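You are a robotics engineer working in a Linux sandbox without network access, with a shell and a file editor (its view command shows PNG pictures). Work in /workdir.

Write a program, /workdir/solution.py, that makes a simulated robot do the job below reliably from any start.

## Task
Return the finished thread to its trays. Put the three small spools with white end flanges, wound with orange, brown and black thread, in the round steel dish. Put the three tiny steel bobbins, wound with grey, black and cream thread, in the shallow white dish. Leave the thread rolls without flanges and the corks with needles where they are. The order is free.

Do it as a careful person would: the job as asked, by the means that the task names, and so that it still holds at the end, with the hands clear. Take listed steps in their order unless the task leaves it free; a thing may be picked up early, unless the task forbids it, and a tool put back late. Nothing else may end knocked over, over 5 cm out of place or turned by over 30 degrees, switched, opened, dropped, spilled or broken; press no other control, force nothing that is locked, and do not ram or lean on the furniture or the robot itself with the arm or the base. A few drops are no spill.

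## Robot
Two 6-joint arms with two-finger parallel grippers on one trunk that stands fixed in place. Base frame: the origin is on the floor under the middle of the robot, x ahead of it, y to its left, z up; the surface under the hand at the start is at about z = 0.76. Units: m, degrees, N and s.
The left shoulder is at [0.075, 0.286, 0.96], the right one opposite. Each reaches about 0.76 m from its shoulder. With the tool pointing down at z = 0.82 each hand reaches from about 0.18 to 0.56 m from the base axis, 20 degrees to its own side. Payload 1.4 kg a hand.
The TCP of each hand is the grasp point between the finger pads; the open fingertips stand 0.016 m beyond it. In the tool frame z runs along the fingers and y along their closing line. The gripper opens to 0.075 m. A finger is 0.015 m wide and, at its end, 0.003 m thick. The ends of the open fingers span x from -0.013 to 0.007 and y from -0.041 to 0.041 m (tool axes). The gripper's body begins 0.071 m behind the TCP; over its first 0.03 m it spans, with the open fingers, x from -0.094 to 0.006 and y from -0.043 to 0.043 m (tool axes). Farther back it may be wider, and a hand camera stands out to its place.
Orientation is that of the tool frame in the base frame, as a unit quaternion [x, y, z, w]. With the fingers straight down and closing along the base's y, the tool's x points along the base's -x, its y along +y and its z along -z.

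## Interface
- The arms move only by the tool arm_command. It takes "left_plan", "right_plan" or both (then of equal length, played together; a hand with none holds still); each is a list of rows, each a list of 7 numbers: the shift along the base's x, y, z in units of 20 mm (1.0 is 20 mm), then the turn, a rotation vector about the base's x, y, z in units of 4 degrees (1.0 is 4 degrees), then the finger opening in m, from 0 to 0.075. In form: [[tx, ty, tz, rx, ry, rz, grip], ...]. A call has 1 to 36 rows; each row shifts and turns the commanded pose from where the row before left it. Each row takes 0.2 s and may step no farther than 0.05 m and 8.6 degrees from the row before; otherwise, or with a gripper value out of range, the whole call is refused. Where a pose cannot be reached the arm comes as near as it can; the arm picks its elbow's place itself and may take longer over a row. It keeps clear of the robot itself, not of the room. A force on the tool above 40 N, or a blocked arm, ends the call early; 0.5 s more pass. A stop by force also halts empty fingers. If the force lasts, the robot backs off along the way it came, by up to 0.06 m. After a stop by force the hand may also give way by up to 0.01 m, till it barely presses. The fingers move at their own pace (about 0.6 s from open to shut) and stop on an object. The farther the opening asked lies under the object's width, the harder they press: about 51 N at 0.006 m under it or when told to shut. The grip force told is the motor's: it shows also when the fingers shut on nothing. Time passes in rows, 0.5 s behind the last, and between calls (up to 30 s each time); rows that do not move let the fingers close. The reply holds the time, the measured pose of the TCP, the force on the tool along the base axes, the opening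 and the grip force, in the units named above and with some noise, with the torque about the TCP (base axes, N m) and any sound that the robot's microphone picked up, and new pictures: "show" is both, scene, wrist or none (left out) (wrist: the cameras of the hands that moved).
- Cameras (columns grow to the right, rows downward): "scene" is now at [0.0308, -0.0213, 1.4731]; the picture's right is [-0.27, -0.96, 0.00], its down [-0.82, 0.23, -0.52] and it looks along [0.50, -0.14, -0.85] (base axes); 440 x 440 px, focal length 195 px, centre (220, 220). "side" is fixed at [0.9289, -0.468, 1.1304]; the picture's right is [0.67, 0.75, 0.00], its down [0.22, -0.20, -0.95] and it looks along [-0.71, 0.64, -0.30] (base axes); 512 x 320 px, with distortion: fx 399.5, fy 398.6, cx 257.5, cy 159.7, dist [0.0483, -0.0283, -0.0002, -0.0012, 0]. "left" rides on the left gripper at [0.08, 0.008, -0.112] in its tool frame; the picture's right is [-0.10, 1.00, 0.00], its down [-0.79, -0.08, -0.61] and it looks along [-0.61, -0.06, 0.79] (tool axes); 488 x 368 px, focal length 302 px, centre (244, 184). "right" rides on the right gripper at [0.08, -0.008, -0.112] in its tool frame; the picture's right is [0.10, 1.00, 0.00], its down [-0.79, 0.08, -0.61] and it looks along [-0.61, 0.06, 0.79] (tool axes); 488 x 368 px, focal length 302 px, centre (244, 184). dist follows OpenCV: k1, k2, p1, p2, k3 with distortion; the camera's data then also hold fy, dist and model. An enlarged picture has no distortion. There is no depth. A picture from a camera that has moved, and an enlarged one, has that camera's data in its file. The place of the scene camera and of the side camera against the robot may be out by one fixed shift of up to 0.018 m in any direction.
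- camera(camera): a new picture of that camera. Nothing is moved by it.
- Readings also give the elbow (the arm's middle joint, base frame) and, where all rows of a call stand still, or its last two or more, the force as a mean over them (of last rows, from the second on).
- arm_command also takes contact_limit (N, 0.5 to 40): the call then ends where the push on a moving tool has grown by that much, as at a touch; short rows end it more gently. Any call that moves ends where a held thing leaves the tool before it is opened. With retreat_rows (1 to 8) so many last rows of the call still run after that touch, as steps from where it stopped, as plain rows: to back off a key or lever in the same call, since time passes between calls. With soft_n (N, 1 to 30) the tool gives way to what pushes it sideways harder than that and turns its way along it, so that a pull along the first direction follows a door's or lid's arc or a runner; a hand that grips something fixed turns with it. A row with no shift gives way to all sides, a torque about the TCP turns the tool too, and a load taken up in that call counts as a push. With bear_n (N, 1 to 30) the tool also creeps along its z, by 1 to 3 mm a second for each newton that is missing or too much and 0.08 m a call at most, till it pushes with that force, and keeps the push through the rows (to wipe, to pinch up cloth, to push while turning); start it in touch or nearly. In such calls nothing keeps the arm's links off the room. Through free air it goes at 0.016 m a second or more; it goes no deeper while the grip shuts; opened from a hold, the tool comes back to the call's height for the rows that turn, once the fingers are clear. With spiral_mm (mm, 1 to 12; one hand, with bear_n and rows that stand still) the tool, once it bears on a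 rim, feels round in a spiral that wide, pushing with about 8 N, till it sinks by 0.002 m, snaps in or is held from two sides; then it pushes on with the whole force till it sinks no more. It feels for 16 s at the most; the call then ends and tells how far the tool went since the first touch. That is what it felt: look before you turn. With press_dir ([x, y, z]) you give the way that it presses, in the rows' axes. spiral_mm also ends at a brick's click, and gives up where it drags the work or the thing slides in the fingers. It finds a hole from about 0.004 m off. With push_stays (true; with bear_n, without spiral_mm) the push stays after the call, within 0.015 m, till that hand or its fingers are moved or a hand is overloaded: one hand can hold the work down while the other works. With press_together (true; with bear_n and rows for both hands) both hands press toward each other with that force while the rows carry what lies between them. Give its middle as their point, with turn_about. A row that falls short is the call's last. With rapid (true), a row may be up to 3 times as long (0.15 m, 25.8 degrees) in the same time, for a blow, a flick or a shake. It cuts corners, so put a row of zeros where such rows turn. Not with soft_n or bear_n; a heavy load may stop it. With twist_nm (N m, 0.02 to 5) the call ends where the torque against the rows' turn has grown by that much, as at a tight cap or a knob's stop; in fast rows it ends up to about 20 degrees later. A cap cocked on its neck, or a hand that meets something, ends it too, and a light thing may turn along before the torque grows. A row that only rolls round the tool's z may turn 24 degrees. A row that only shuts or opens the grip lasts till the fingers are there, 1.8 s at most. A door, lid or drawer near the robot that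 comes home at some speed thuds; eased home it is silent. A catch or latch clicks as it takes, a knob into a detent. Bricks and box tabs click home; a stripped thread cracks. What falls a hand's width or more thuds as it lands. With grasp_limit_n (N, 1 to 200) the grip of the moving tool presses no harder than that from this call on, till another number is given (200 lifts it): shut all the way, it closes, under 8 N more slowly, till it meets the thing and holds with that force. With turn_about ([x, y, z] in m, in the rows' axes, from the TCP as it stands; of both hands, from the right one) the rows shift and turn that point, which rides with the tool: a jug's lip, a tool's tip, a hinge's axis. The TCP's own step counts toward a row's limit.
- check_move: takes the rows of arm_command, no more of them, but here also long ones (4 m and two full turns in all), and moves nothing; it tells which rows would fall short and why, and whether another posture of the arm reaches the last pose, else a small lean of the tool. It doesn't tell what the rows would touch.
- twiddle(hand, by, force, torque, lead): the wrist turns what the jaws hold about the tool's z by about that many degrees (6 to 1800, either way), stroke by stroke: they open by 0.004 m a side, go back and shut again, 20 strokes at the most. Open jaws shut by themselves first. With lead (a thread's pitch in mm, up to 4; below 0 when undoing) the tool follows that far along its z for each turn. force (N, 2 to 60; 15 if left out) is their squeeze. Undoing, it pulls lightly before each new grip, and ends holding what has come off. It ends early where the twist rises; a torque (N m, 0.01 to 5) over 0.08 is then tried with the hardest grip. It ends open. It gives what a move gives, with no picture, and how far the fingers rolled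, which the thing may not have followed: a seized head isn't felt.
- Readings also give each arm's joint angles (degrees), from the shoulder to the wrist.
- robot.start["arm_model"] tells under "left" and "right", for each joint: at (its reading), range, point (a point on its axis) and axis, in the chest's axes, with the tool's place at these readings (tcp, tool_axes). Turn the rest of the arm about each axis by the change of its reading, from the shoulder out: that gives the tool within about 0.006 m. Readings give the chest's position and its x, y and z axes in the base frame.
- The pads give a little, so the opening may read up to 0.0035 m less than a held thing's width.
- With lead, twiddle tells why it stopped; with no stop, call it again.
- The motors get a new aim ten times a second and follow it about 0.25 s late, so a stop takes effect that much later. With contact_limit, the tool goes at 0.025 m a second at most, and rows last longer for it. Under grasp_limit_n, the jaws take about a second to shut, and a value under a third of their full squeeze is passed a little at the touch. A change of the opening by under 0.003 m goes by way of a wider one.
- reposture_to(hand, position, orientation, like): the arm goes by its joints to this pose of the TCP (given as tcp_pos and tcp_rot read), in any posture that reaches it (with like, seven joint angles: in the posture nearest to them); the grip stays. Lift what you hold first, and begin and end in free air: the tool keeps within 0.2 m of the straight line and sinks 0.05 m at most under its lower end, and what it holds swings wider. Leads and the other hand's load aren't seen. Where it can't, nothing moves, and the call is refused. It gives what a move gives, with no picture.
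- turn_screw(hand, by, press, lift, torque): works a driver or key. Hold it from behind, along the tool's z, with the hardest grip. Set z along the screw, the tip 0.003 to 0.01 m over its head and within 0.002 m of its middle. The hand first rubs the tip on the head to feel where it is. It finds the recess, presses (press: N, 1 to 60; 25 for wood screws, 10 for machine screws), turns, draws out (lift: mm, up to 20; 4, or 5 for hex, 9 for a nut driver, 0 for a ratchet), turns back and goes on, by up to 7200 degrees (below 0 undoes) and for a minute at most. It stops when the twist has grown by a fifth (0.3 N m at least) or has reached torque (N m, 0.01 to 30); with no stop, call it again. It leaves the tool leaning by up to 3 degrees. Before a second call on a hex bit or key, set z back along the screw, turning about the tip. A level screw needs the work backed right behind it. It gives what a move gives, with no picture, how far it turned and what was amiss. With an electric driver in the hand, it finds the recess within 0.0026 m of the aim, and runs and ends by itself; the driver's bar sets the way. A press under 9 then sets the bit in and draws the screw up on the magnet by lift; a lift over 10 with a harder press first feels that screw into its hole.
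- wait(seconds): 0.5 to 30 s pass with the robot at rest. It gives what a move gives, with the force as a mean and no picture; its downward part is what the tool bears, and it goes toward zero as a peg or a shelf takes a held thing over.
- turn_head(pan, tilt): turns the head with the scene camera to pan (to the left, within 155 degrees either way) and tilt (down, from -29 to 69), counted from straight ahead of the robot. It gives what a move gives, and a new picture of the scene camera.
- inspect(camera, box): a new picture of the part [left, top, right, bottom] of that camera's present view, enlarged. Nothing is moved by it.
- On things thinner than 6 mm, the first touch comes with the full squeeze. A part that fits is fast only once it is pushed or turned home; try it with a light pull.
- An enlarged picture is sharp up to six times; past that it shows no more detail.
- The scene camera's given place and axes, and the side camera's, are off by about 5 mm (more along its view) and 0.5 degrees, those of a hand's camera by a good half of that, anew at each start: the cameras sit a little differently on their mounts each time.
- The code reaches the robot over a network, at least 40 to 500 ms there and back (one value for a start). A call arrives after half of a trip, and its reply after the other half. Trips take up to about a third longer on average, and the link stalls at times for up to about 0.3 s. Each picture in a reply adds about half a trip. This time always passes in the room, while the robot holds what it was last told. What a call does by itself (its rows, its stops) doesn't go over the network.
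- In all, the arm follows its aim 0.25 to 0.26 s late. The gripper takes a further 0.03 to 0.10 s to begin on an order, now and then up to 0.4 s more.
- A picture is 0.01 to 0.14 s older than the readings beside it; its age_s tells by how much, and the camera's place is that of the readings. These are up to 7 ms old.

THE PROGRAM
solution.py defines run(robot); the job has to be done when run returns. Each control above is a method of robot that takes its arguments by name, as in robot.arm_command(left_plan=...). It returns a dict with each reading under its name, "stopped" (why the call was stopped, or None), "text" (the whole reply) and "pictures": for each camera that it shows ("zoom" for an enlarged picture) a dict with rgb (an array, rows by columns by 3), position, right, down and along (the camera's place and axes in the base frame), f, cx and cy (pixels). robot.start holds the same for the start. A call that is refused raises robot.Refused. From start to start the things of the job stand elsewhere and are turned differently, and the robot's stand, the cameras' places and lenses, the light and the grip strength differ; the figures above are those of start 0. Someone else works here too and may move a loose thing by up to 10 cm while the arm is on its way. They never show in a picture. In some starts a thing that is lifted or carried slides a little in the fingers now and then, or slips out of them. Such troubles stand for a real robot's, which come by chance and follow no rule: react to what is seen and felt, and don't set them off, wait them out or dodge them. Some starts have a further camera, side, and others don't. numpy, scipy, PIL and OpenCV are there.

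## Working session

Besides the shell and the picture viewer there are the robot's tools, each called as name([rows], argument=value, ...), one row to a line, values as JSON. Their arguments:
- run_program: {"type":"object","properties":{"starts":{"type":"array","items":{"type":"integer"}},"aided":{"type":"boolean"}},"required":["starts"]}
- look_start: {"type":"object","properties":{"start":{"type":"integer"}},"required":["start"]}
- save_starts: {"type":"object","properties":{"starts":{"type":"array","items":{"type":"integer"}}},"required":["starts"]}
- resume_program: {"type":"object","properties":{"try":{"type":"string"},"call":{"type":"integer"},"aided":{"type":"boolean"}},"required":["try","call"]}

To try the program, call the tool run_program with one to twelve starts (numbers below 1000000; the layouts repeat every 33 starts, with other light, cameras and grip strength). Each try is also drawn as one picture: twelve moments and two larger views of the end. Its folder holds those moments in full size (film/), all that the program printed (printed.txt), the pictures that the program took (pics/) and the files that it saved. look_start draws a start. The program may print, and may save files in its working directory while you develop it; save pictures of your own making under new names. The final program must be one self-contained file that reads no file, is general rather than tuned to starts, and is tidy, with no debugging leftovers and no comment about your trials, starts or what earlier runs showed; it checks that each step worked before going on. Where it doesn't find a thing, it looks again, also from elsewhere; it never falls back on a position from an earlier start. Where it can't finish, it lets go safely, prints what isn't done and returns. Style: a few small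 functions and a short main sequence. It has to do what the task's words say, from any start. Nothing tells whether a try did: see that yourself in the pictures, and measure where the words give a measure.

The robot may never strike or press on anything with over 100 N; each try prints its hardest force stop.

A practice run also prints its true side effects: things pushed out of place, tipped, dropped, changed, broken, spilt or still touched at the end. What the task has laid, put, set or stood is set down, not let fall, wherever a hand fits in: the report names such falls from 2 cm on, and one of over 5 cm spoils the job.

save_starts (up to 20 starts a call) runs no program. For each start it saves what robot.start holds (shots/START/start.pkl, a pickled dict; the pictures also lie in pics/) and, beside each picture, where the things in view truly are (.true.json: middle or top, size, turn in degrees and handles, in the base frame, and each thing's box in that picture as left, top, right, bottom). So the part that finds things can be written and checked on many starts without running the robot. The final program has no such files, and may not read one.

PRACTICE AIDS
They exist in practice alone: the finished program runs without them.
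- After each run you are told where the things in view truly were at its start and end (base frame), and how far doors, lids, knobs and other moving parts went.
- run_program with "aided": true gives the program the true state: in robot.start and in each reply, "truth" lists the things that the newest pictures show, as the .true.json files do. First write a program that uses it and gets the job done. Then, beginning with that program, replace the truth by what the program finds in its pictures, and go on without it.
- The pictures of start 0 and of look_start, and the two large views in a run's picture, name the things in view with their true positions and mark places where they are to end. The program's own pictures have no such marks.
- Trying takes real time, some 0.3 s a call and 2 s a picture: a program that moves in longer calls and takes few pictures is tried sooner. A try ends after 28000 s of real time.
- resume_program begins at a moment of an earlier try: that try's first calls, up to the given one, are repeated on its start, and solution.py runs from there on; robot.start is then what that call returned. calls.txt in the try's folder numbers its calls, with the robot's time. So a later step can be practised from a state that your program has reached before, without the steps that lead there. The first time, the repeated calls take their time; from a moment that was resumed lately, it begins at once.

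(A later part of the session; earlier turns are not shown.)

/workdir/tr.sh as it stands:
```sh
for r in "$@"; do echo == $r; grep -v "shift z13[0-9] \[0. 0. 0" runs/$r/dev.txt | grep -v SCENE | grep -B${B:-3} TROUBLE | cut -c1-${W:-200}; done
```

```bash
cd /workdir && wc -l core.py && cat core.py | sed -n 1,420p
```

```text
1076 core.py
"""Put the flanged spools in the steel dish and the bobbins in the white dish.

Each round the head looks at the table from two sides, which gives a height map and the things on it.
One reel is then carried over; the hand finds its true place by matching its camera against that map.
"""
from contextlib import suppress
from dataclasses import dataclass, replace
from functools import cached_property

import cv2
import numpy as np
from scipy import ndimage
from scipy.optimize import least_squares
from scipy.spatial.transform import Rotation

TABLE = 0.76
UP = np.array([0.0, 0.0, 1.0])

COUNT = 3                     # reels of each kind; a reel is a spool or a bobbin
ROUNDS = 22                   # most rounds of looking and carrying
TRIES = 5                     # most grasps at one reel
DETOUR = 10                   # planning cost of leaving a reel on the table for the other hand
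LIKELY, CERTAIN = 6.7, 9.5    # scores of a reel's match in the head's pictures
FAMILIAR = 0.27               # least agreement of a hand's picture with the map
OUTLOOKS = ((40, 58), (-40, 58), (55, 66), (-55, 66))  # pan and tilt of the head

PIXEL = 0.0008
VOXEL = 0.002
MAP_CORNER = np.array([0.75, 0.38])
MAP_SHAPE = (740, 950)
FULL, NEAR, FAR = (0, 360), (-90, 90), (70, 290)  # parts of a ring, in degrees from the side of the eye

DOWN = np.diag([-1.0, 1.0, -1.0])         # the tool's axes with the fingers straight down
CLOSING = np.array([0.0, 1.0, 0.0])       # in tool axes
WRIST = np.array([-0.044, 0, -0.1664])    # in tool axes
WIGGLE = np.array([(-0.0017, 0.0022, -0.0065), (0, 1, 0.3)])  # shift and turn: outward, aside, up
SWINGS = (0, 0, 1.1, -1.1, 0.85, -0.7, 0.55, -0.4, 0)

# A finger in tool axes, y counted from its pad: its edge as the hand's camera sees it,
# and its cross sections as (z, x of its back, thickness).
FINGER_EDGE = np.array([(6, 15.5, -31.4), (6, 7.6, -12.9), (6, 2.3, 15.1),
                        (4.9, 0.4, 16), (-7.5, 0.4, 16), (-36.1, 0.4, -24.3)]) / 1000
FINGER_SECTIONS = np.array([(-62, -94, 22), (-47, -94, 22), (-32, -48, 16), (-13, -28, 8), (16, -7.5, 3)]) / 1000


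class Trouble(Exception):
    """A step did not work."""


# ---------------------------------------------------------------- geometry

def frame(rotation=np.eye(3), position=(0, 0, 0)):
    pose = np.eye(4)
    pose[:3, :3], pose[:3, 3] = rotation, position
    return pose


def twist(values):
    """The frame for a rotation vector followed by a shift."""
    return frame(Rotation.from_rotvec(values[:3]).as_matrix(), values[3:])


def norm(vector):
    return np.linalg.norm(vector, axis=-1)


def dot(a, b):
    return np.sum(a * b, axis=-1)


def unit(vector):
    return vector / (norm(vector)[..., None] + 1e-12)


def segments(line):
    """The points of a line as pairs of segment ends."""
    return np.repeat(line, 2, axis=0)[1:-1]


def arc(radius, height, span, count):
    turn = np.radians(np.linspace(*span, count))
    return np.c_[radius * np.cos(turn), radius * np.sin(turn), np.full(count, height)]


def best_of(score, spread, tries=300, rounds=8):
    """The values, within about spread of zero, that score best. score takes many rows of values at once."""
    rng = np.random.default_rng(0)
    elite = np.zeros((1, len(spread)))
    for step in np.geomspace(1, 0.04, rounds):
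        values = np.r_[elite, rng.choice(elite, tries) + step * rng.normal(0, spread, (tries, len(spread)))]
        scores = score(values)
        elite = values[np.argsort(-scores)[:tries // 25]]
    return elite[0], scores.max()


def attitude(pose):
    """The tool's axes for a pose (x, y, z, yaw, lean, pitch); with all angles zero the fingers point down."""
    return Rotation.from_euler("ZXY", pose[..., 3:]).as_matrix() @ DOWN


def carried(pose, points):
    """Where points given in tool axes are at a pose."""
    return pose[..., None, :3] + points @ np.swapaxes(attitude(pose), -1, -2)


def raised(pose, height):
    return pose + np.multiply.outer(height, np.eye(6)[2])


def backed(pose, distance):
    """The pose drawn upward along the finger pads."""
    upward = -attitude(pose * [1, 1, 1, 1, 1, 0])[..., 2]
    return pose + distance * upward @ np.eye(3, 6)


# ---------------------------------------------------------------- the things

@dataclass(frozen=True)
class Kind:
    """A round thing.

    rings are its edges as (radius, place along the axis, arc in sight); a hand's picture is shrunk by its scales
    to find them. A reel has the radius of its thread, a dish the (radius, height) of its floor.
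    faint is the least score of a match in the head's pictures, likeness the least in a hand's.
    """
    name: str
    radius: float
    length: float
    rings: tuple = ()
    scales: tuple = (1, 2, 4)
    thread: float = 0.0
    floor: tuple = ()
    faint: float = 0.25
    likeness: float = 0.26

    @cached_property
    def strokes(self):
        lines = [arc(radius, place, span, 3 + int(np.ptp(span) * radius ** 0.5 * 0.9))
                 for radius, place, span in self.rings]
        for y in (-self.thread, self.thread) if self.thread else ():
            ends = [0, y, -0.4 * self.length], [0, y, 0.3 * self.length]
            lines.append(np.linspace(*ends, 2 + int(self.length / 0.004)))
        return np.concatenate([segments(line) for line in lines])


SPOOL = Kind("spool", 0.017, 0.0495, scales=(2, 3), thread=0.0158, faint=7.2, rings=(
    (0.0163, 0.0247, FULL), (0.0035, 0.0247, FULL),
    (0.0166, 0.0195, NEAR), (0.015, -0.020, NEAR), (0.0167, -0.0241, NEAR)))
BOBBIN = Kind("bobbin", 0.0104, 0.011, scales=(1,), thread=0.009, faint=5.3, rings=(
    (0.0103, 0.0053, FULL), (0.0027, 0.0053, FULL), (0.0104, -0.005, NEAR)))
STEEL_DISH = Kind("steel dish", 0.075, 0.042, floor=(0.062, 0.014), rings=((0.0752, 0.020, FULL),))
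WHITE_DISH = Kind("white dish", 0.055, 0.024, floor=(0.030, 0.0085), likeness=0.36, rings=(
    (0.0545, 0.0115, FULL), (0.0305, -0.005, FAR)))
BARE_TABLE = Kind("table", 0.04, 0, floor=(0.04, 0))
HOME = {SPOOL: STEEL_DISH, BOBBIN: WHITE_DISH}


@dataclass(eq=False)
class Thing:
    kind: Kind
    centre: np.ndarray
    axis: np.ndarray
    score: float = 0.0

    def outline(self, eye):
        """Segments along the edges that show from eye."""
        sight = eye - self.centre
        axis = self.axis * np.copysign(1, dot(self.axis, sight))[..., None]
        aside = unit(np.cross(axis, sight))
        return self.centre[..., None, :] + self.kind.strokes @ np.stack([np.cross(aside, axis), aside, axis], axis=-2)

    def extent(self, direction):
        """How far the thing reaches from its centre in a direction."""
        along = np.abs(dot(self.axis, direction)).clip(0, 1)
        return along * self.kind.length / 2 + np.sqrt(1 - along ** 2) * self.kind.radius

    def covers(self, points, margin):
        along = (points - self.centre) @ self.axis
        across = norm(points - self.centre - along[..., None] * self.axis)
        return (np.abs(along) < self.kind.length / 2 + margin) & (across < self.kind.radius + margin)

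    def surface(self, step):
        """Points all over a reel, or over the inside of a dish."""
        radius, half = self.kind.radius, self.kind.length / 2
        profile = [(0, -half), (radius, -half), (radius, half), (0, half)]
        if self.kind.floor:
            floor = np.array(self.kind.floor) - [0, half]
            profile = [floor, (radius - 0.002, half), (radius, half)]
        rings = []
        for r, z in subdivided(np.array(profile), step):
            turn = np.linspace(0, 2 * np.pi, int(2 * np.pi * r / step) + 1, endpoint=False)
            rings.append(np.c_[np.full(len(turn), z), r * np.cos(turn), r * np.sin(turn)])
        return self.centre + np.concatenate(rings) @ [self.axis, *np.linalg.svd([self.axis])[2][1:]]


def subdivided(line, step):
    parts = [np.linspace(a, b, int(norm(b - a) / step) + 1, endpoint=False) for a, b in zip(line, line[1:])]
    return np.concatenate(parts + [line[-1:]])


# ---------------------------------------------------------------- pictures

def blur(image, sigma):
    return cv2.GaussianBlur(image, (0, 0), sigma)


def sample(image, pixels):
    grid = np.float32(pixels - 0.5).reshape(-1, pixels.shape[-2], 2)
    return cv2.remap(image, grid, None, cv2.INTER_CUBIC).reshape(pixels.shape[:-1] + image.shape[2:])


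def texture(rgb):
    """Fine detail at even contrast, whatever the exposure."""
    grey = np.log(rgb.mean(axis=2, dtype=np.float32) + 20)
    detail = blur(grey, 0.8) - blur(grey, 3)
    return detail / np.sqrt(blur(detail ** 2, 3) + 0.015 ** 2)


def hatching(rgb):
    """How strongly thin lines show round each pixel."""
    grey = cv2.cvtColor(rgb, cv2.COLOR_RGB2GRAY)
    return np.sqrt(blur(np.log((grey + 20.0) / (cv2.medianBlur(grey, 9) + 20.0)) ** 2, 3))


@dataclass
class View:
    rgb: np.ndarray
    pose: np.ndarray
    f: float
    centre: np.ndarray
    clear: np.ndarray = None

    @staticmethod
    def of(picture):
        axes = np.column_stack([picture["right"], picture["down"], picture["along"]])
        centre = np.array([picture["cx"], picture["cy"]])
        return View(picture["rgb"], frame(axes, picture["position"]), picture["f"], centre)

    @property
    def eye(self):
        return self.pose[:3, 3]

    @cached_property
    def edges(self):
        """Sharp edges by their doubled angle, so that it does not matter which side is the lighter."""
        image = blur(np.log(np.float32(self.rgb) + 40), 0.6)
        gx, gy = cv2.Scharr(image, -1, 1, 0) / 32, cv2.Scharr(image, -1, 0, 1) / 32
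        power = (gx ** 2 + gy ** 2).mean(axis=2)
        field = np.dstack([(gy ** 2 - gx ** 2).mean(axis=2), (-2 * gx * gy).mean(axis=2)])
        field /= (power + blur(power, 2) + 0.015 ** 2)[..., None] / 2
        return field - blur(field, 5)

    def moved(self, change):
        return replace(self, pose=change @ self.pose)

    def shrunk(self, factor):
        rgb, clear = (cv2.resize(image, None, fx=1 / factor, fy=1 / factor, interpolation=cv2.INTER_AREA)
                      for image in (self.rgb, self.clear))
        return View(rgb, self.pose, self.f / factor, self.centre / factor, clear)

    def project(self, points):
        local = (points - self.eye) @ self.pose[:3, :3]
        return local[..., :2] / np.maximum(local[..., 2:], 0.005) * self.f + self.centre

    def at_height(self, pixels, z):
        rays = (pixels - self.centre) / self.f @ self.pose[:3, :2].T + self.pose[:3, 2]
        return self.eye + rays * ((z - self.eye[2]) / rays[..., 2])[..., None]

    def uncovered(self, bodies, margin):
        """Which pixels are more than margin away from the silhouettes of these sets of points."""
        mask = np.ones(self.rgb.shape[:2], np.float32)
        for points in bodies:
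            cv2.fillConvexPoly(mask, cv2.convexHull(np.int32(self.project(points))), 0)
        return cv2.erode(mask, np.ones((2 * margin + 1,) * 2))

    def drawn(self, strokes):
        """Where segments lie in the picture, and their doubled directions weighted by length."""
        ends = self.project(strokes)
        first, last = ends[..., 0::2, :], ends[..., 1::2, :]
        dx, dy = np.moveaxis(last - first, -1, 0)
        length = np.sqrt(dx * dx + dy * dy) + 1e-9
        weight = 1 / (length * length.sum(axis=-1, keepdims=True))
        return (first + last) / 2, np.stack([(dx * dx - dy * dy) * weight, 2 * dx * dy * weight], axis=-1)

    def evidence(self, strokes):
        """The edges under the segments, and the segments' directions weighted by how much of them is in clear sight."""
        pixels, directions = self.drawn(strokes)
        if self.clear is not None:
            directions *= sample(self.clear, pixels)[..., None]
            directions /= np.sqrt(norm(directions).sum(axis=-1) + 0.001)[..., None, None]
        return sample(self.edges, pixels), directions

    def agreement(self, strokes):
        return np.multiply(*self.evidence(strokes)).sum(axis=(-1, -2))

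    def support(self, thing):
        """How well a thing's outline agrees in the direction where it agrees least."""
        edges, directions = self.evidence(thing.outline(self.eye))
        weights = np.c_[directions, -directions].clip(0)
        return np.min(dot(edges, unit(directions)) @ weights / (weights.sum(axis=0) + 0.001))


def top_view(tiles):
    """Join pictures taken from one place into one that looks straight down on the table."""
    eye = tiles[0].eye
    top = View(None, frame([[0, -1, 0], [-1, 0, 0], [0, 0, -1]], eye),
               (eye[2] - TABLE) / PIXEL, (MAP_CORNER - eye[:2])[::-1] / PIXEL)
    corners = np.float32([[200, 200], [700, 200], [700, 600], [200, 600]])
    total = np.zeros(MAP_SHAPE + (4,), np.float32)
    for tile in tiles:
        seen = np.float32(tile.project(top.at_height(corners, TABLE)))
        warp = cv2.getPerspectiveTransform(seen - 0.5, corners - 0.5)
        fade = np.sqrt(np.outer(*map(np.hanning, tile.rgb.shape[:2])))[..., None]
        weighted = np.float32(np.dstack([tile.rgb * fade, fade]))
        total += cv2.warpPerspective(weighted, warp, MAP_SHAPE[::-1], flags=cv2.INTER_CUBIC)
    top.rgb = np.uint8(np.clip(total[..., :3] / np.maximum(total[..., 3:], 0.001), 0, 255))
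    return top


def height_map(tops):
    """Height over the table for each pixel of the first view, and how well the views agree there."""
    first, second = (texture(top.rgb) for top in tops)
    levels = np.arange(-0.016, 0.090, 0.002)
    baseline = (tops[0].eye - tops[1].eye)[1::-1] / PIXEL
    heights, best, total = np.zeros((3,) + MAP_SHAPE, np.float32)
    for level in levels:
        shift = baseline * level / (tops[0].eye[2] - TABLE - level)
        other = cv2.warpAffine(second, np.c_[np.eye(2), shift], MAP_SHAPE[::-1], flags=cv2.INTER_LANCZOS4)
        match = blur(first * other, 2.5) / (blur(first ** 2 + other ** 2, 2.5) / 2 + 0.1)
        match = (2 * match + blur(match, 8)) / 3
        heights[match > best] = level
        best, total = np.maximum(best, match), total + match
    heights, trust = cv2.medianBlur(heights, 5), np.minimum(best, best - total / len(levels) + 0.2)
    if np.mean(trust > 0.5) < 0.1:
        raise Trouble("the head's two views do not match")
    return heights - float(np.percentile(heights[trust > 0.5], range(3, 13)).mean()), trust


# ---------------------------------------------------------------- finding things

def resting(kind, xy):
    """The ways in which a thing can rest on the table at xy."""
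    turns = np.radians(np.arange(0, 180, 7.5)) if kind.thread else []
    lying = [Thing(kind, np.r_[xy, TABLE + kind.radius], np.array([np.cos(t), np.sin(t), 0])) for t in turns]
    return lying + [Thing(kind, np.r_[xy, TABLE + kind.length / 2], UP)]


def stencil(thing, view, pad):
    pixels, directions = view.drawn(thing.outline(view.eye))
    cols, rows = np.rint(pixels - view.project(thing.centre) + pad).astype(int).T
    image = np.zeros((2 * pad + 1, 2 * pad + 1, 2), np.float32)
    np.add.at(image, (rows, cols), directions)
    image = blur(image, 1)
    return image / np.linalg.norm(image)


def candidates(kind, top, count, allowed=np.ones(MAP_SHAPE), block=200, overlap=10):
    """The places in a top view that look most like the outline of this kind, as it shows in each block."""
    pad = int((kind.radius + kind.length / 2) / PIXEL) + 12
    edges = np.pad(top.edges, ((pad, pad), (pad, pad), (0, 0)))
    found = []
    for row in range(0, MAP_SHAPE[0], block - overlap):
        for col in range(0, MAP_SHAPE[1], block - overlap):
            window = edges[row:row + block + 2 * pad, col:col + block + 2 * pad]
            poses = resting(kind, top.at_height(np.array([col, row]) + block / 2, TABLE)[:2])
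            scores = np.array([cv2.matchTemplate(window, stencil(pose, top, pad), cv2.TM_CCORR) for pose in poses])
            best = scores.max(axis=0) * allowed[row:row + block, col:col + block]
            for r, c in np.argwhere((best == ndimage.maximum_filter(best, 11)) & (best > 0)):
                pose = poses[scores[:, r, c].argmax()]
                centre = top.at_height(np.array([col + c, row + r]) + 0.5, pose.centre[2])
                found.append(replace(pose, centre=centre, score=best[r, c]))
    return sorted(found, key=lambda thing: -thing.score)[:count]


def fitted(thing, views, shift, depth, turn, tries, pivot=None):
    """The thing shifted and turned, by about these amounts, till its outline lies best on the edges in the views."""
    axes = np.array([[1, 0, 0], [0, 1, 0], unit(views[0].eye - thing.centre)]) * [[shift], [shift], [depth]]
    lever = np.zeros(3) if pivot is None else thing.centre - pivot

    def varied(x):
        spin = turn * x[..., 3:]
        return replace(thing, centre=thing.centre + x[..., :3] @ axes + np.cross(spin, lever),
                       axis=unit(thing.axis + np.cross(spin, thing.axis)))

    def score(x):
        return np.mean([view.agreement(varied(x).outline(view.eye)) for view in views], axis=0) - 0.01 * norm(x) ** 2

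    best, value = best_of(score, np.ones(6), tries, 8 + tries // 400)
    return replace(varied(best), score=value)


def find_dish(kind, tops, depth=0.0002):
    fits = [fitted(guess, tops, 0.002, depth, 0, 500) for guess in candidates(kind, tops[0], 6)]
    dish = max(fits, key=lambda fit: fit.score)
    if dish.score < kind.faint:
        raise Trouble(f"the {kind.name} is not in sight")
    return dish


def align_pair(tops, pans):
    """Corrections for both head poses, from the error of the mount that makes matching rays meet."""
    sift = cv2.SIFT_create(3000)
    images = [np.uint8(np.clip(128 + 50 * texture(top.rgb), 0, 255)) for top in tops]
    (keys_a, looks_a), (keys_b, looks_b) = (sift.detectAndCompute(image, None) for image in images)
    good = [m for m, other in cv2.BFMatcher().knnMatch(looks_a, looks_b, 2) if m.distance < 0.7 * other.distance]
    if len(good) < 20:
        raise Trouble("the head's two views do not match")
    pixels = np.array([(keys_a[m.queryIdx].pt, keys_b[m.trainIdx].pt) for m in good]) + 0.5
    pixels = pixels[norm(pixels[:, 0] - pixels[:, 1]) < 80]
    heads = [twist([0, 0, np.radians(pan), *top.eye]) for top, pan in zip(tops, pans)]

    def corrections(mount):
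        return [head @ twist([*mount[:2], 0, *mount[2:], 0]) @ np.linalg.inv(head) for head in heads]

    def misses(mount):
        a, b = (tops[i].moved(change).at_height(pixels[:, i], TABLE) for i, change in enumerate(corrections(mount)))
        gap = (a - b) / PIXEL
        return np.r_[gap[:, 0], np.median(gap[:, 1]), mount / 0.05]

    mount = np.zeros(4)
```

```bash
cd /workdir && B=25 bash tr.sh 034_start780197 | cut -c1-260 | tail -70
```

```text
== 034_start780197
[235 610s]   fit bobbin [ 0.8  0.3 -0. ] 0.65 0.45
[237 617s]   shift z47 [-1.8 -0.9 -5.7] F [4.8, 1.4, 0.0]
[238 620s]   shift z25 [ 0.4 -0.1  4.4] F [-2.8, -0.8, 0.9]
[239 623s]   shift z25 [-0.2 -0.9 -5.9] F [-2.3, -0.3, -0.4]
[240 625s]   grip 0.0 -> 11.3 [ 529.5 -108.9   18.2  -86.1   -0.2   10.7]
[240 625s] RELEASE white dish [603.2  93.   33.8 -39.   40.2 -17.7] cost 4.5
[241 630s]   shift z89 [2.  0.8 2.1] F [5.0, 2.2, -0.7]
[244 639s]   fit white dish [-2.2  5.9 13.4] 0.73 0.73
[246 644s]   fit white dish [ 1.8 -0.4  0.7] 0.69 0.71
[247 648s]   shift z59 [1.8 1.5 8.4] F [0.8, 0.2, 0.1]
[248 651s]   shift z34 [-1.4  0.1  1.6] F [-5.4, -3.2, 0.9]
[248 651s]   shift z34 [0.  0.  1.6] F [-5.4, -3.2, 0.9]
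[249 652s]   grip 20.3 -> 19.8 [603.1  94.2  38.  -37.8  39.2 -19.4]
[251 659s]   grip 0.0 -> 0.2 [583.9  69.3  76.9 -37.9  38.2 -19.2]
[270 673s] GRASP left [ 641.3  254.1   25.7 -117.2    8.5   37.2] open 37 cost 87.7
[273 708s]   look 0.28 off [-3.7 -4.   4.5] skew [ 0.5 -2.6  0.1] at [ 633.7  257.9   95.7 -117.7    7.2   38.6]
[273 708s]   fit bobbin [-0.7 -0.6 -0.3] 0.94 0.79
[275 714s]   look 0.29 off [-3.  -3.4  4.8] skew [ 0.5 -2.6  0.1] at [ 635.5  257.1   59.7 -117.2    7.9   37.3]
[275 714s]   fit bobbin [-0.1  0.3 -0.1] 0.94 0.82
[277 721s]   shift z39 [-0.5 -1.7 -0.9] F [10.4, -2.6, -1.2]
[278 722s]   look 0.22 off [-3.  -3.7  4.8] skew [ 0.5 -2.6  0.1] at [ 638.6  253.9   36.9 -117.2    8.4   37.2]
[278 722s]   fit bobbin [-0.1 -1.8 -0.1] 0.99 0.91
[278 722s]   shift z38 [-0.9  0.8 -0.5] F [2.5, -1.7, 0.3]
[279 726s]   shift z26 [3.  1.8 5.6] F [-7.0, 2.2, 2.5]
[280 729s]   shift z26 [-0.5  2.3  1.6] F [-2.8, 1.1, 1.8]
[281 732s] TROUBLE the fingers are empty
```

```bash
cd /workdir && sed -n 420,760p core.py
```

```text
    mount = np.zeros(4)
    for loss in ("soft_l1", "cauchy"):
        mount = least_squares(misses, mount, loss=loss, f_scale=0.5, x_scale=0.01).x
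    return corrections(mount)


def level_pair(tops):
    """Corrections that give the white dish its known size and stand it on the table."""
    z = np.mean([find_dish(WHITE_DISH, [top], depth=0.02).centre[2] for top in tops])
    level = frame(position=(TABLE + WHITE_DISH.length / 2 - z) * UP)
    sideways = [find_dish(WHITE_DISH, [top.moved(level)]).centre[1] for top in tops]
    return [frame(position=[0, np.mean(sideways) - y, 0]) @ level for y in sideways]


class Head:
    def __init__(self, robot):
        self.robot, self.outlooks = robot, {}

    def tiles(self, pan, tilt):
        """Enlarged pictures that cover the table in front of the robot."""
        whole = View.of(self.robot.turn_head(pan=pan, tilt=tilt)["pictures"]["scene"])
        size, side = len(whole.rgb), int(whole.f * 0.48)
        spots = whole.project(np.mgrid[0.2:0.73:20j, -0.33:0.35:25j, TABLE:TABLE:1j].reshape(3, -1).T).clip(0, size)
        cells, counts = np.unique((spots - spots.min(axis=0)) // (0.88 * side), axis=0, return_counts=True)
        corners = (spots.min(axis=0) + (0.88 * cells[counts > 3] - 0.06) * side).clip(0, size - side)
        boxes = [[x, y, x + side, y + side] for x, y in corners.astype(int).tolist()]
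        return [View.of(self.robot.inspect(camera="scene", box=box)["pictures"]["zoom"]) for box in boxes]

    def survey(self, pan, tilt, delivered):
        sides = self.tiles(pan, tilt), self.tiles(-pan, tilt)

        def tops(changes):
            return [top_view([tile.moved(change) for tile in tiles]) for tiles, change in zip(sides, changes)]

        corrections, earliest = self.outlooks.get((pan, tilt), (None, None))
        if corrections is None:
            aligned = align_pair(tops([frame(), frame()]), (pan, -pan))
            corrections = np.matmul(level_pair(tops(aligned)), aligned)
        views = tops(corrections)
        scene = Scene(views, earliest or views[0], delivered)
        self.outlooks.setdefault((pan, tilt), (corrections, views[0]))
        return scene


class Scene:
    """What the head sees: the table's relief, the dish for each kind of reel, and the reels."""

    def __init__(self, tops, earliest, delivered):
        self.tops, self.delivered = tops, delivered
        heights, self.trust = height_map(tops)
        self.heights = heights.clip(0) * (self.trust > 0.45)
        pixels = np.dstack(np.indices(MAP_SHAPE)[::-1]) + 0.5
        self.points = np.float32(tops[0].at_height(pixels, TABLE + self.heights))
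        self.flat = np.float32(tops[0].at_height(pixels, TABLE + 0.015))
        self.changed = blur((texture(tops[0].rgb) - texture(earliest.rgb)) ** 2, 6) > 0.7
        self.dishes = {kind: find_dish(dish, tops) for kind, dish in HOME.items()}
        self.trust *= tops[0].uncovered([self.dishes[SPOOL].surface(0.01)], 0)  # steel mirrors what is round it
        self.matches, self.reels = {}, []
        bumps = cv2.morphologyEx(self.heights, cv2.MORPH_TOPHAT, np.ones((45, 45)))
        self.find_reels(SPOOL, blur(self.heights, 6) > 0.014)
        self.find_reels(BOBBIN, (blur(bumps, 3) > 0.005) & (blur(self.heights, 3) < 0.028))

    def find_reels(self, kind, right_height):
        """Add the matches for this kind. Less proof is asked in its dish and where the picture has changed."""
        top = self.tops[0]
        in_dish = top.uncovered([self.dishes[kind].surface(0.01)], 0) == 0
        unclaimed = top.uncovered([reel.surface(0.005) for reel in self.reels], 4)
        odds = np.where(self.changed | in_dish, 1.5, right_height) * unclaimed
        guesses = [self.grounded(guess) for guess in candidates(kind, top, 48, odds)]
        fits = [fitted(guess, self.tops, 0.0015, 0.002, 0.1, 200) for guess in guesses]
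        for guess, reel in zip(guesses, fits):
            end_in_sight = abs(reel.axis @ unit(top.eye - reel.centre))
            support = np.mean([view.support(reel) for view in self.tops])
            reel.score = guess.score * (0.5 + support) * (0.8 + 0.4 * end_in_sight)
        found = self.matches[kind] = []
        for reel in sorted(fits, key=lambda reel: -reel.score):
            if not any(other.covers(reel.centre, 0.004) for other in found):
                found.append(self.grounded(reel))
        brought = list(filter(self.at_home, found))[:min(self.delivered[kind], COUNT - 1)]
        self.reels += [reel for reel in found if reel.score > LIKELY or reel in brought]

    def grounded(self, reel):
        """The reel levelled, and shifted along the line of sight till it rests on what it is seen against."""
        top, slope = self.tops[0], abs(reel.axis[2])
        reel = replace(reel, axis=unit(reel.axis * [1, 1, 0]) if slope < 0.25 else UP if slope > 0.95 else reel.axis)
        z = TABLE + self.ground(reel) + reel.extent(UP)
        return replace(reel, centre=top.at_height(top.project(reel.centre), z))

    def ground(self, reel):
        """The height over the table of the dish's floor or the board under a reel."""
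        for dish in self.dishes.values():
            if dish.covers(reel.centre, 0):
                return dish.kind.floor[1]
        ring = reel.centre + arc(reel.kind.radius + reel.kind.length / 2, 0, FULL, 40)
        height = float(np.percentile(sample(self.heights, self.tops[0].project(ring)), 30))
        return height if 0.008 < height < 0.018 else 0

    def at_home(self, reel):
        dish = self.dishes[reel.kind]
        return norm((reel.centre - dish.centre)[:2]) < dish.kind.radius - 0.01

    def count(self, kind):
        return sum(reel.score > LIKELY and self.at_home(reel) for reel in self.matches[kind])

    def strays(self, kind):
        return [reel for reel in self.matches[kind] if reel.score > kind.faint and not self.at_home(reel)]

    def shortfall(self):
        """What is not done yet, in words."""
        outside = {kind: sum(reel.score > CERTAIN for reel in self.strays(kind)) for kind in HOME}
        return "; ".join(f"{self.count(kind)} of {COUNT} {kind.name}s seen in the {dish.name}, {outside[kind]} outside it"
                         for kind, dish in HOME.items() if self.count(kind) < COUNT or outside[kind])

    def room(self, without=None):
        """The free room between the known things, the bunches of needles and the rest of the relief."""
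        top = self.tops[0]
        things = filter(None, (*self.dishes.values(), *self.reels, without))
        surfaces = {thing: thing.surface(VOXEL / 2) for thing in things}
        unknown = top.uncovered(surfaces.values(), 3)
        bodies = ndimage.grey_opening(ndimage.percentile_filter((self.heights * unknown)[::2, ::2], 33, 7), 6)
        needles = self.needles(unknown)[::2, ::2] & (ndimage.maximum_filter(bodies, 25) < 0.033)
        heights = np.maximum(ndimage.maximum_filter(bodies, 5) * (bodies > 0.004), 0.029 * needles)
        clutter = top.at_height(2 * np.argwhere(heights)[:, ::-1] + 0.5, TABLE + heights[heights > 0])
        surfaces.pop(without, None)
        return Room(np.concatenate([clutter, *surfaces.values()]))

    def needles(self, where):
        """Patches of thin lines that fit no single height, followed out to their ends."""
        lines = hatching(self.tops[0].rgb) * where
        tangled = blur(np.float32(lines * (0.8 - self.trust) > 0.04), 7) > 0.7
        on_table = (self.trust > 0.55) & (self.heights < 0.008)
        return ndimage.binary_dilation(tangled, iterations=35, mask=(lines > 0.1) & ~on_table)

    @cached_property
    def landmarks(self):
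        grey = np.log(self.tops[0].rgb.mean(axis=2, dtype=np.float32) + 40)
        corners = cv2.goodFeaturesToTrack(blur(grey, 1), 1500, 0.002, 9, mask=np.uint8(self.trust > 0.55), blockSize=9)
        return corners[:, 0].astype(int)

    def overlay(self, view, ground, shrink):
        """A hand's view laid over the map: its pixel for each place, where it sees clearly, the detail in both."""
        pixels = np.float32(view.project(ground[::shrink, ::shrink]))
        usable = sample(view.clear, pixels) > 0.9
        seen = texture(sample(blur(view.rgb, 0.4 * shrink), pixels)) * usable
        return pixels, usable, seen, texture(blur(self.tops[0].rgb, 0.4 * shrink)[::shrink, ::shrink])

    def likeness(self, view):
        """How well a hand's view agrees with the map; near ground counts the most."""
        _, usable, seen, known = self.overlay(view, self.points, 2)
        weights = usable * (self.trust[::2, ::2] > 0.45) / norm(self.points[::2, ::2] - view.eye).clip(0.12) ** 1.5
        return dot(unit((weights * seen).ravel()), unit((weights * known).ravel()))

    def sightings(self, view, ground, shrink, half, reach):
        """Rows of a landmark's point and the pixel where the view shows it, sought near where it should be."""
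        pixels, usable, seen, known = self.overlay(view, ground, shrink)
        found = []
        for col, row in self.landmarks // shrink:
            if usable[row, col]:
                patch, window = (cv2.getRectSubPix(image, (2 * size + 1,) * 2, (float(col), float(row)))
                                 for image, size in ((known, half), (seen, half + reach)))
                _, best, _, at = cv2.minMaxLoc(cv2.matchTemplate(window, patch, cv2.TM_CCORR))
                if best > 0.35 * np.sum(patch ** 2):
                    spot = np.add([at], (col, row)) - reach + 0.5
                    found.append([*self.points[row * shrink, col * shrink], *sample(pixels, spot)[0]])
        return np.float64(found).reshape(-1, 5)

    def located(self, view):
        """A hand's view at the place that agrees best with the map, out of several that its landmarks suggest."""
        def refined(guess, reach):
            for *search, tolerance in ((2, 10, reach, 6), (1, 11, 12, 3), (1, 9, 4, 2)):
                guess = resected(view, self.sightings(guess, self.points, *search), tolerance)
            return guess

        rough = self.sightings(view, self.flat, 2, 10, 35)
        near = rough[norm(rough[:, :3] - view.eye) < 0.3]
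        guesses = [view, refined(view, 8), *(refined(resected(view, rows, 8), 20) for rows in (rough, near))]
        best = max(guesses, key=self.likeness)
        return max(best, refined(best, 8), key=self.likeness)


def resected(view, sightings, tolerance):
    """The view placed so that as many of the sighted points as possible fall on their pixels; unmoved if too few do."""
    if len(sightings) < 12:
        return view
    points, pixels = sightings[:, :3], sightings[:, 3:]
    ok, _, _, kept = cv2.solvePnPRansac((points - view.eye) @ view.pose[:3, :3], (pixels - view.centre) / view.f,
                                        np.eye(3), None, iterationsCount=3000, confidence=0.9999,
                                        reprojectionError=tolerance / view.f, flags=cv2.SOLVEPNP_AP3P)
    if not ok or len(kept) < 10:
        return view

    def placed(x):
        return replace(view, pose=view.pose @ twist(x))

    def misses(x, kept):
        doubt = np.tile(x / np.repeat([0.1, 0.02], 3), tolerance + 2)
        return np.r_[(placed(x).project(points[kept]) - pixels[kept]).ravel(), doubt]

    x = least_squares(misses, np.zeros(6), args=(kept.ravel(),), x_scale=0.01).x
    return placed(least_squares(misses, x, args=(slice(None),), loss="cauchy", f_scale=tolerance / 3, x_scale=0.01).x)


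# ---------------------------------------------------------------- planning

def gripper_parts(opening, step=0.005):
    """Points over the two fingers, the body and the camera, in tool axes."""
    z = np.arange(0.016, -0.062, -step)
    back, thickness = (np.interp(z, FINGER_SECTIONS[:, 0], FINGER_SECTIONS[:, i]) for i in (1, 2))
    finger = np.concatenate([subdivided(np.array([(0.006, 0, h), (0.006, t, h), (b, t, h), (b, 0, h)]), step + t / 2)
                             for h, b, t in zip(z, back, thickness)]) + [0, opening / 2, 0]
    body = np.mgrid[-0.1:0.012:9j, -0.048:0.048:7j, -0.11:-0.066:2j].reshape(3, -1).T
    camera = np.mgrid[0.072:0.108:3j, -0.022:0.022:3j, -0.14:-0.107:2j].reshape(3, -1).T
    return finger, finger * [1, -1, 1], body, camera


SHUT = np.concatenate(gripper_parts(0))
SPREAD = np.concatenate(gripper_parts(1)) - SHUT


def gripper(opening):
    return SHUT + np.multiply.outer(opening, SPREAD)


class Room:
    """How far each place over the table is from the nearest obstacle; below zero inside one."""

    def __init__(self, points):
        self.shape = np.r_[np.array(MAP_SHAPE) * PIXEL / VOXEL, 60].astype(int)
        self.relief = np.zeros(self.shape[:2], np.float32)
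        np.maximum.at(self.relief, self.cells(points)[:2], points[:, 2] - TABLE)
        layers = []
        for z in (np.arange(self.shape[2]) + 0.5) * VOXEL:
            beside = (cv2.distanceTransform(np.uint8(self.relief < z), cv2.DIST_L2, 5) - 0.5) * VOXEL
            layer = np.float32(np.where(self.relief < z, beside, z - self.relief))
            layers.append(np.minimum(layer, layers[-1] + 1.5 * VOXEL) if layers else layer)
        self.distances = np.dstack(layers)

    def cells(self, points):
        index = (points - [*MAP_CORNER, TABLE]) / [-VOXEL, -VOXEL, VOXEL]
        return tuple(np.moveaxis(index.astype(int).clip(0, self.shape - 1), -1, 0))

    def clearance(self, points):
        return self.distances[self.cells(points)].min(axis=-1)

    def bare_spot(self):
        """A free part of the table that both hands reach."""
        spots = np.mgrid[0.3:0.5:21j, -0.08:0.08:17j, TABLE:TABLE:1j].reshape(3, -1).T
        merit = self.clearance(spots[:, None]).clip(0, 0.055) - 0.05 * norm(spots - spots.mean(axis=0))
        return Thing(BARE_TABLE, spots[merit.argmax()], UP)

    def leeway(self, pose, opening):
        """The gripper's clearance at a pose and on the last of its way there."""
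        return np.min([self.clearance(carried(backed(pose, d), gripper(opening))) for d in (0, 0.025)], axis=0)


def beyond(value, limit, scale):
    return (np.maximum(value - limit, 0) / scale) ** 2


def tight(clearance):
    return beyond(0.009, clearance, 0.004)


@dataclass
class Plan:
    thing: Thing
    pose: np.ndarray
    opening: float
    cost: float


def plan_grasp(hand, room, reel, yaw):
    """The best way to take the reel with the hand turned to about this yaw."""
    height = reel.extent(UP)
    bite = np.clip(height - 0.006, 0.003, 0.011)
    lowest = reel.centre[2] - 0.3 * height - 0.7 * bite
    sizes = np.array([2 * reel.kind.radius, reel.kind.length])

    def plan(x):
        pose = np.r_[reel.centre, yaw, 0, 0] + x[..., :3] @ np.eye(3, 6, 3)
        tool = attitude(pose)
        pose[..., :3] -= tool @ [-0.002, 0, 0.016 - bite]
        width = 2 * reel.extent(tool[..., 1])
        opening = np.minimum(width + 0.014 + np.abs(x[..., 3]), 0.075)
        play = (opening - width) / 2
        lift = (lowest - carried(pose, gripper(opening))[..., 2].min(axis=-1)).clip(0)
        facing = np.abs(tool[..., 1] @ reel.axis)
        pose = raised(pose, lift + 0.003 * facing)  # flat ends can be held higher, clear of a loose thread end
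        askew = np.minimum(facing ** 2, 1 - facing ** 2) / 0.2 ** 2
        leeway = np.minimum(room.leeway(pose, opening), room.clearance(carried(pose, gripper(width))))
        cost = (tight(leeway) + (0.021 - leeway).clip(0) / 0.003 + 1.5 * tight(play) + play / 0.025
                + askew + (lift / (0.4 * height)) ** 2 + 3.4 * (width / sizes.min() - 1) ** 2
                + norm(x[..., 1:3] / [0.3, 0.6]) ** 2 + hand.strain(raised(backed(pose, 0.03), 0.04)))
        return Plan(reel, pose, opening, cost)

    return plan(best_of(lambda x: -plan(x).cost, [0.4, 0.25, 0.35, 0.004])[0])


def plan_release(hand, scene, room, load, site):
    """The best way to set the load, given in tool axes, down on the floor of a site."""
    radius, floor = site.kind.floor[0], site.centre[2] - site.kind.length / 2 + site.kind.floor[1]
    opening = min(2 * load.extent(CLOSING) + 0.008, 0.075)
    hull = load.surface(0.4 * load.kind.radius)
    others = [(reel.centre - site.centre)[:2] for reel in scene.reels if site.covers(reel.centre, 0)]

    def plan(x):
        pose = np.r_[site.centre, 0, 0, 0] + x * [1, 1, 0, 1, 1, 1]
        tool = attitude(pose)
        pose[..., :3] -= tool @ load.centre
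        lowest = [carried(pose, points)[..., 2].min(axis=-1) - floor for points in (hull, gripper(opening))]
        lift = np.abs(x[..., 2]) + 0.004 - np.minimum(*lowest)
        pose = raised(pose, lift)
        gap, slope, off_centre = lowest[0] + lift, np.abs((tool @ load.axis)[..., 2]), norm(x[..., :2])
        landed = carried(raised(pose, 0.004 - gap), hull)
        cost = (0.5 * tight(room.leeway(pose, opening)) + tight(room.clearance(landed) + 0.003)
                + hand.strain(raised(pose, 0.06)) + (gap / 0.007) ** 2
                + np.minimum(slope ** 2, 1 - slope ** 2) * load.kind.length / 0.005 + 2 * norm(x[..., 4:]) ** 2
                + beyond(off_centre, radius - load.kind.radius, 0.002) + 6 * (0.6 - off_centre / radius).clip(0))
        if len(others) == 1:
            cost += (norm(x[..., :2] - others[0]).clip(2 * load.kind.radius) - 2.5 * load.kind.radius) / 0.01
        return Plan(site, pose, opening, cost + DETOUR * (site.kind == BARE_TABLE))

    return plan(best_of(lambda x: -plan(x).cost, [radius / 2.5, radius / 2.5, 0.004, 1.2, 0.35, 0.3], 1000, 12)[0])


def in_hand(reel, pose):
    tool = attitude(pose)
    return replace(reel, centre=(reel.centre - pose[:3]) @ tool * [1, 0, 1], axis=reel.axis @ tool)


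def choose_release(hand, scene, room, load, origin=None):
    """Into the load's dish; onto a bare spot if it has to be wiped off, or if only the other hand gets to the dish."""
    spot = room.bare_spot()
    direct = plan_release(hand, scene, room, load, spot if hand.sticky else scene.dishes[load.kind])
    if direct.cost < DETOUR or origin is not None and spot.covers(origin, 0.03):
        return direct
    return min(direct, plan_release(hand, scene, room, load, spot), key=lambda plan: plan.cost)


def choose_grasp(hands, scene, room, reel, history):
    """The hand and grasp that make taking the reel and putting it down the easiest; a new grasp before a tried one."""
```

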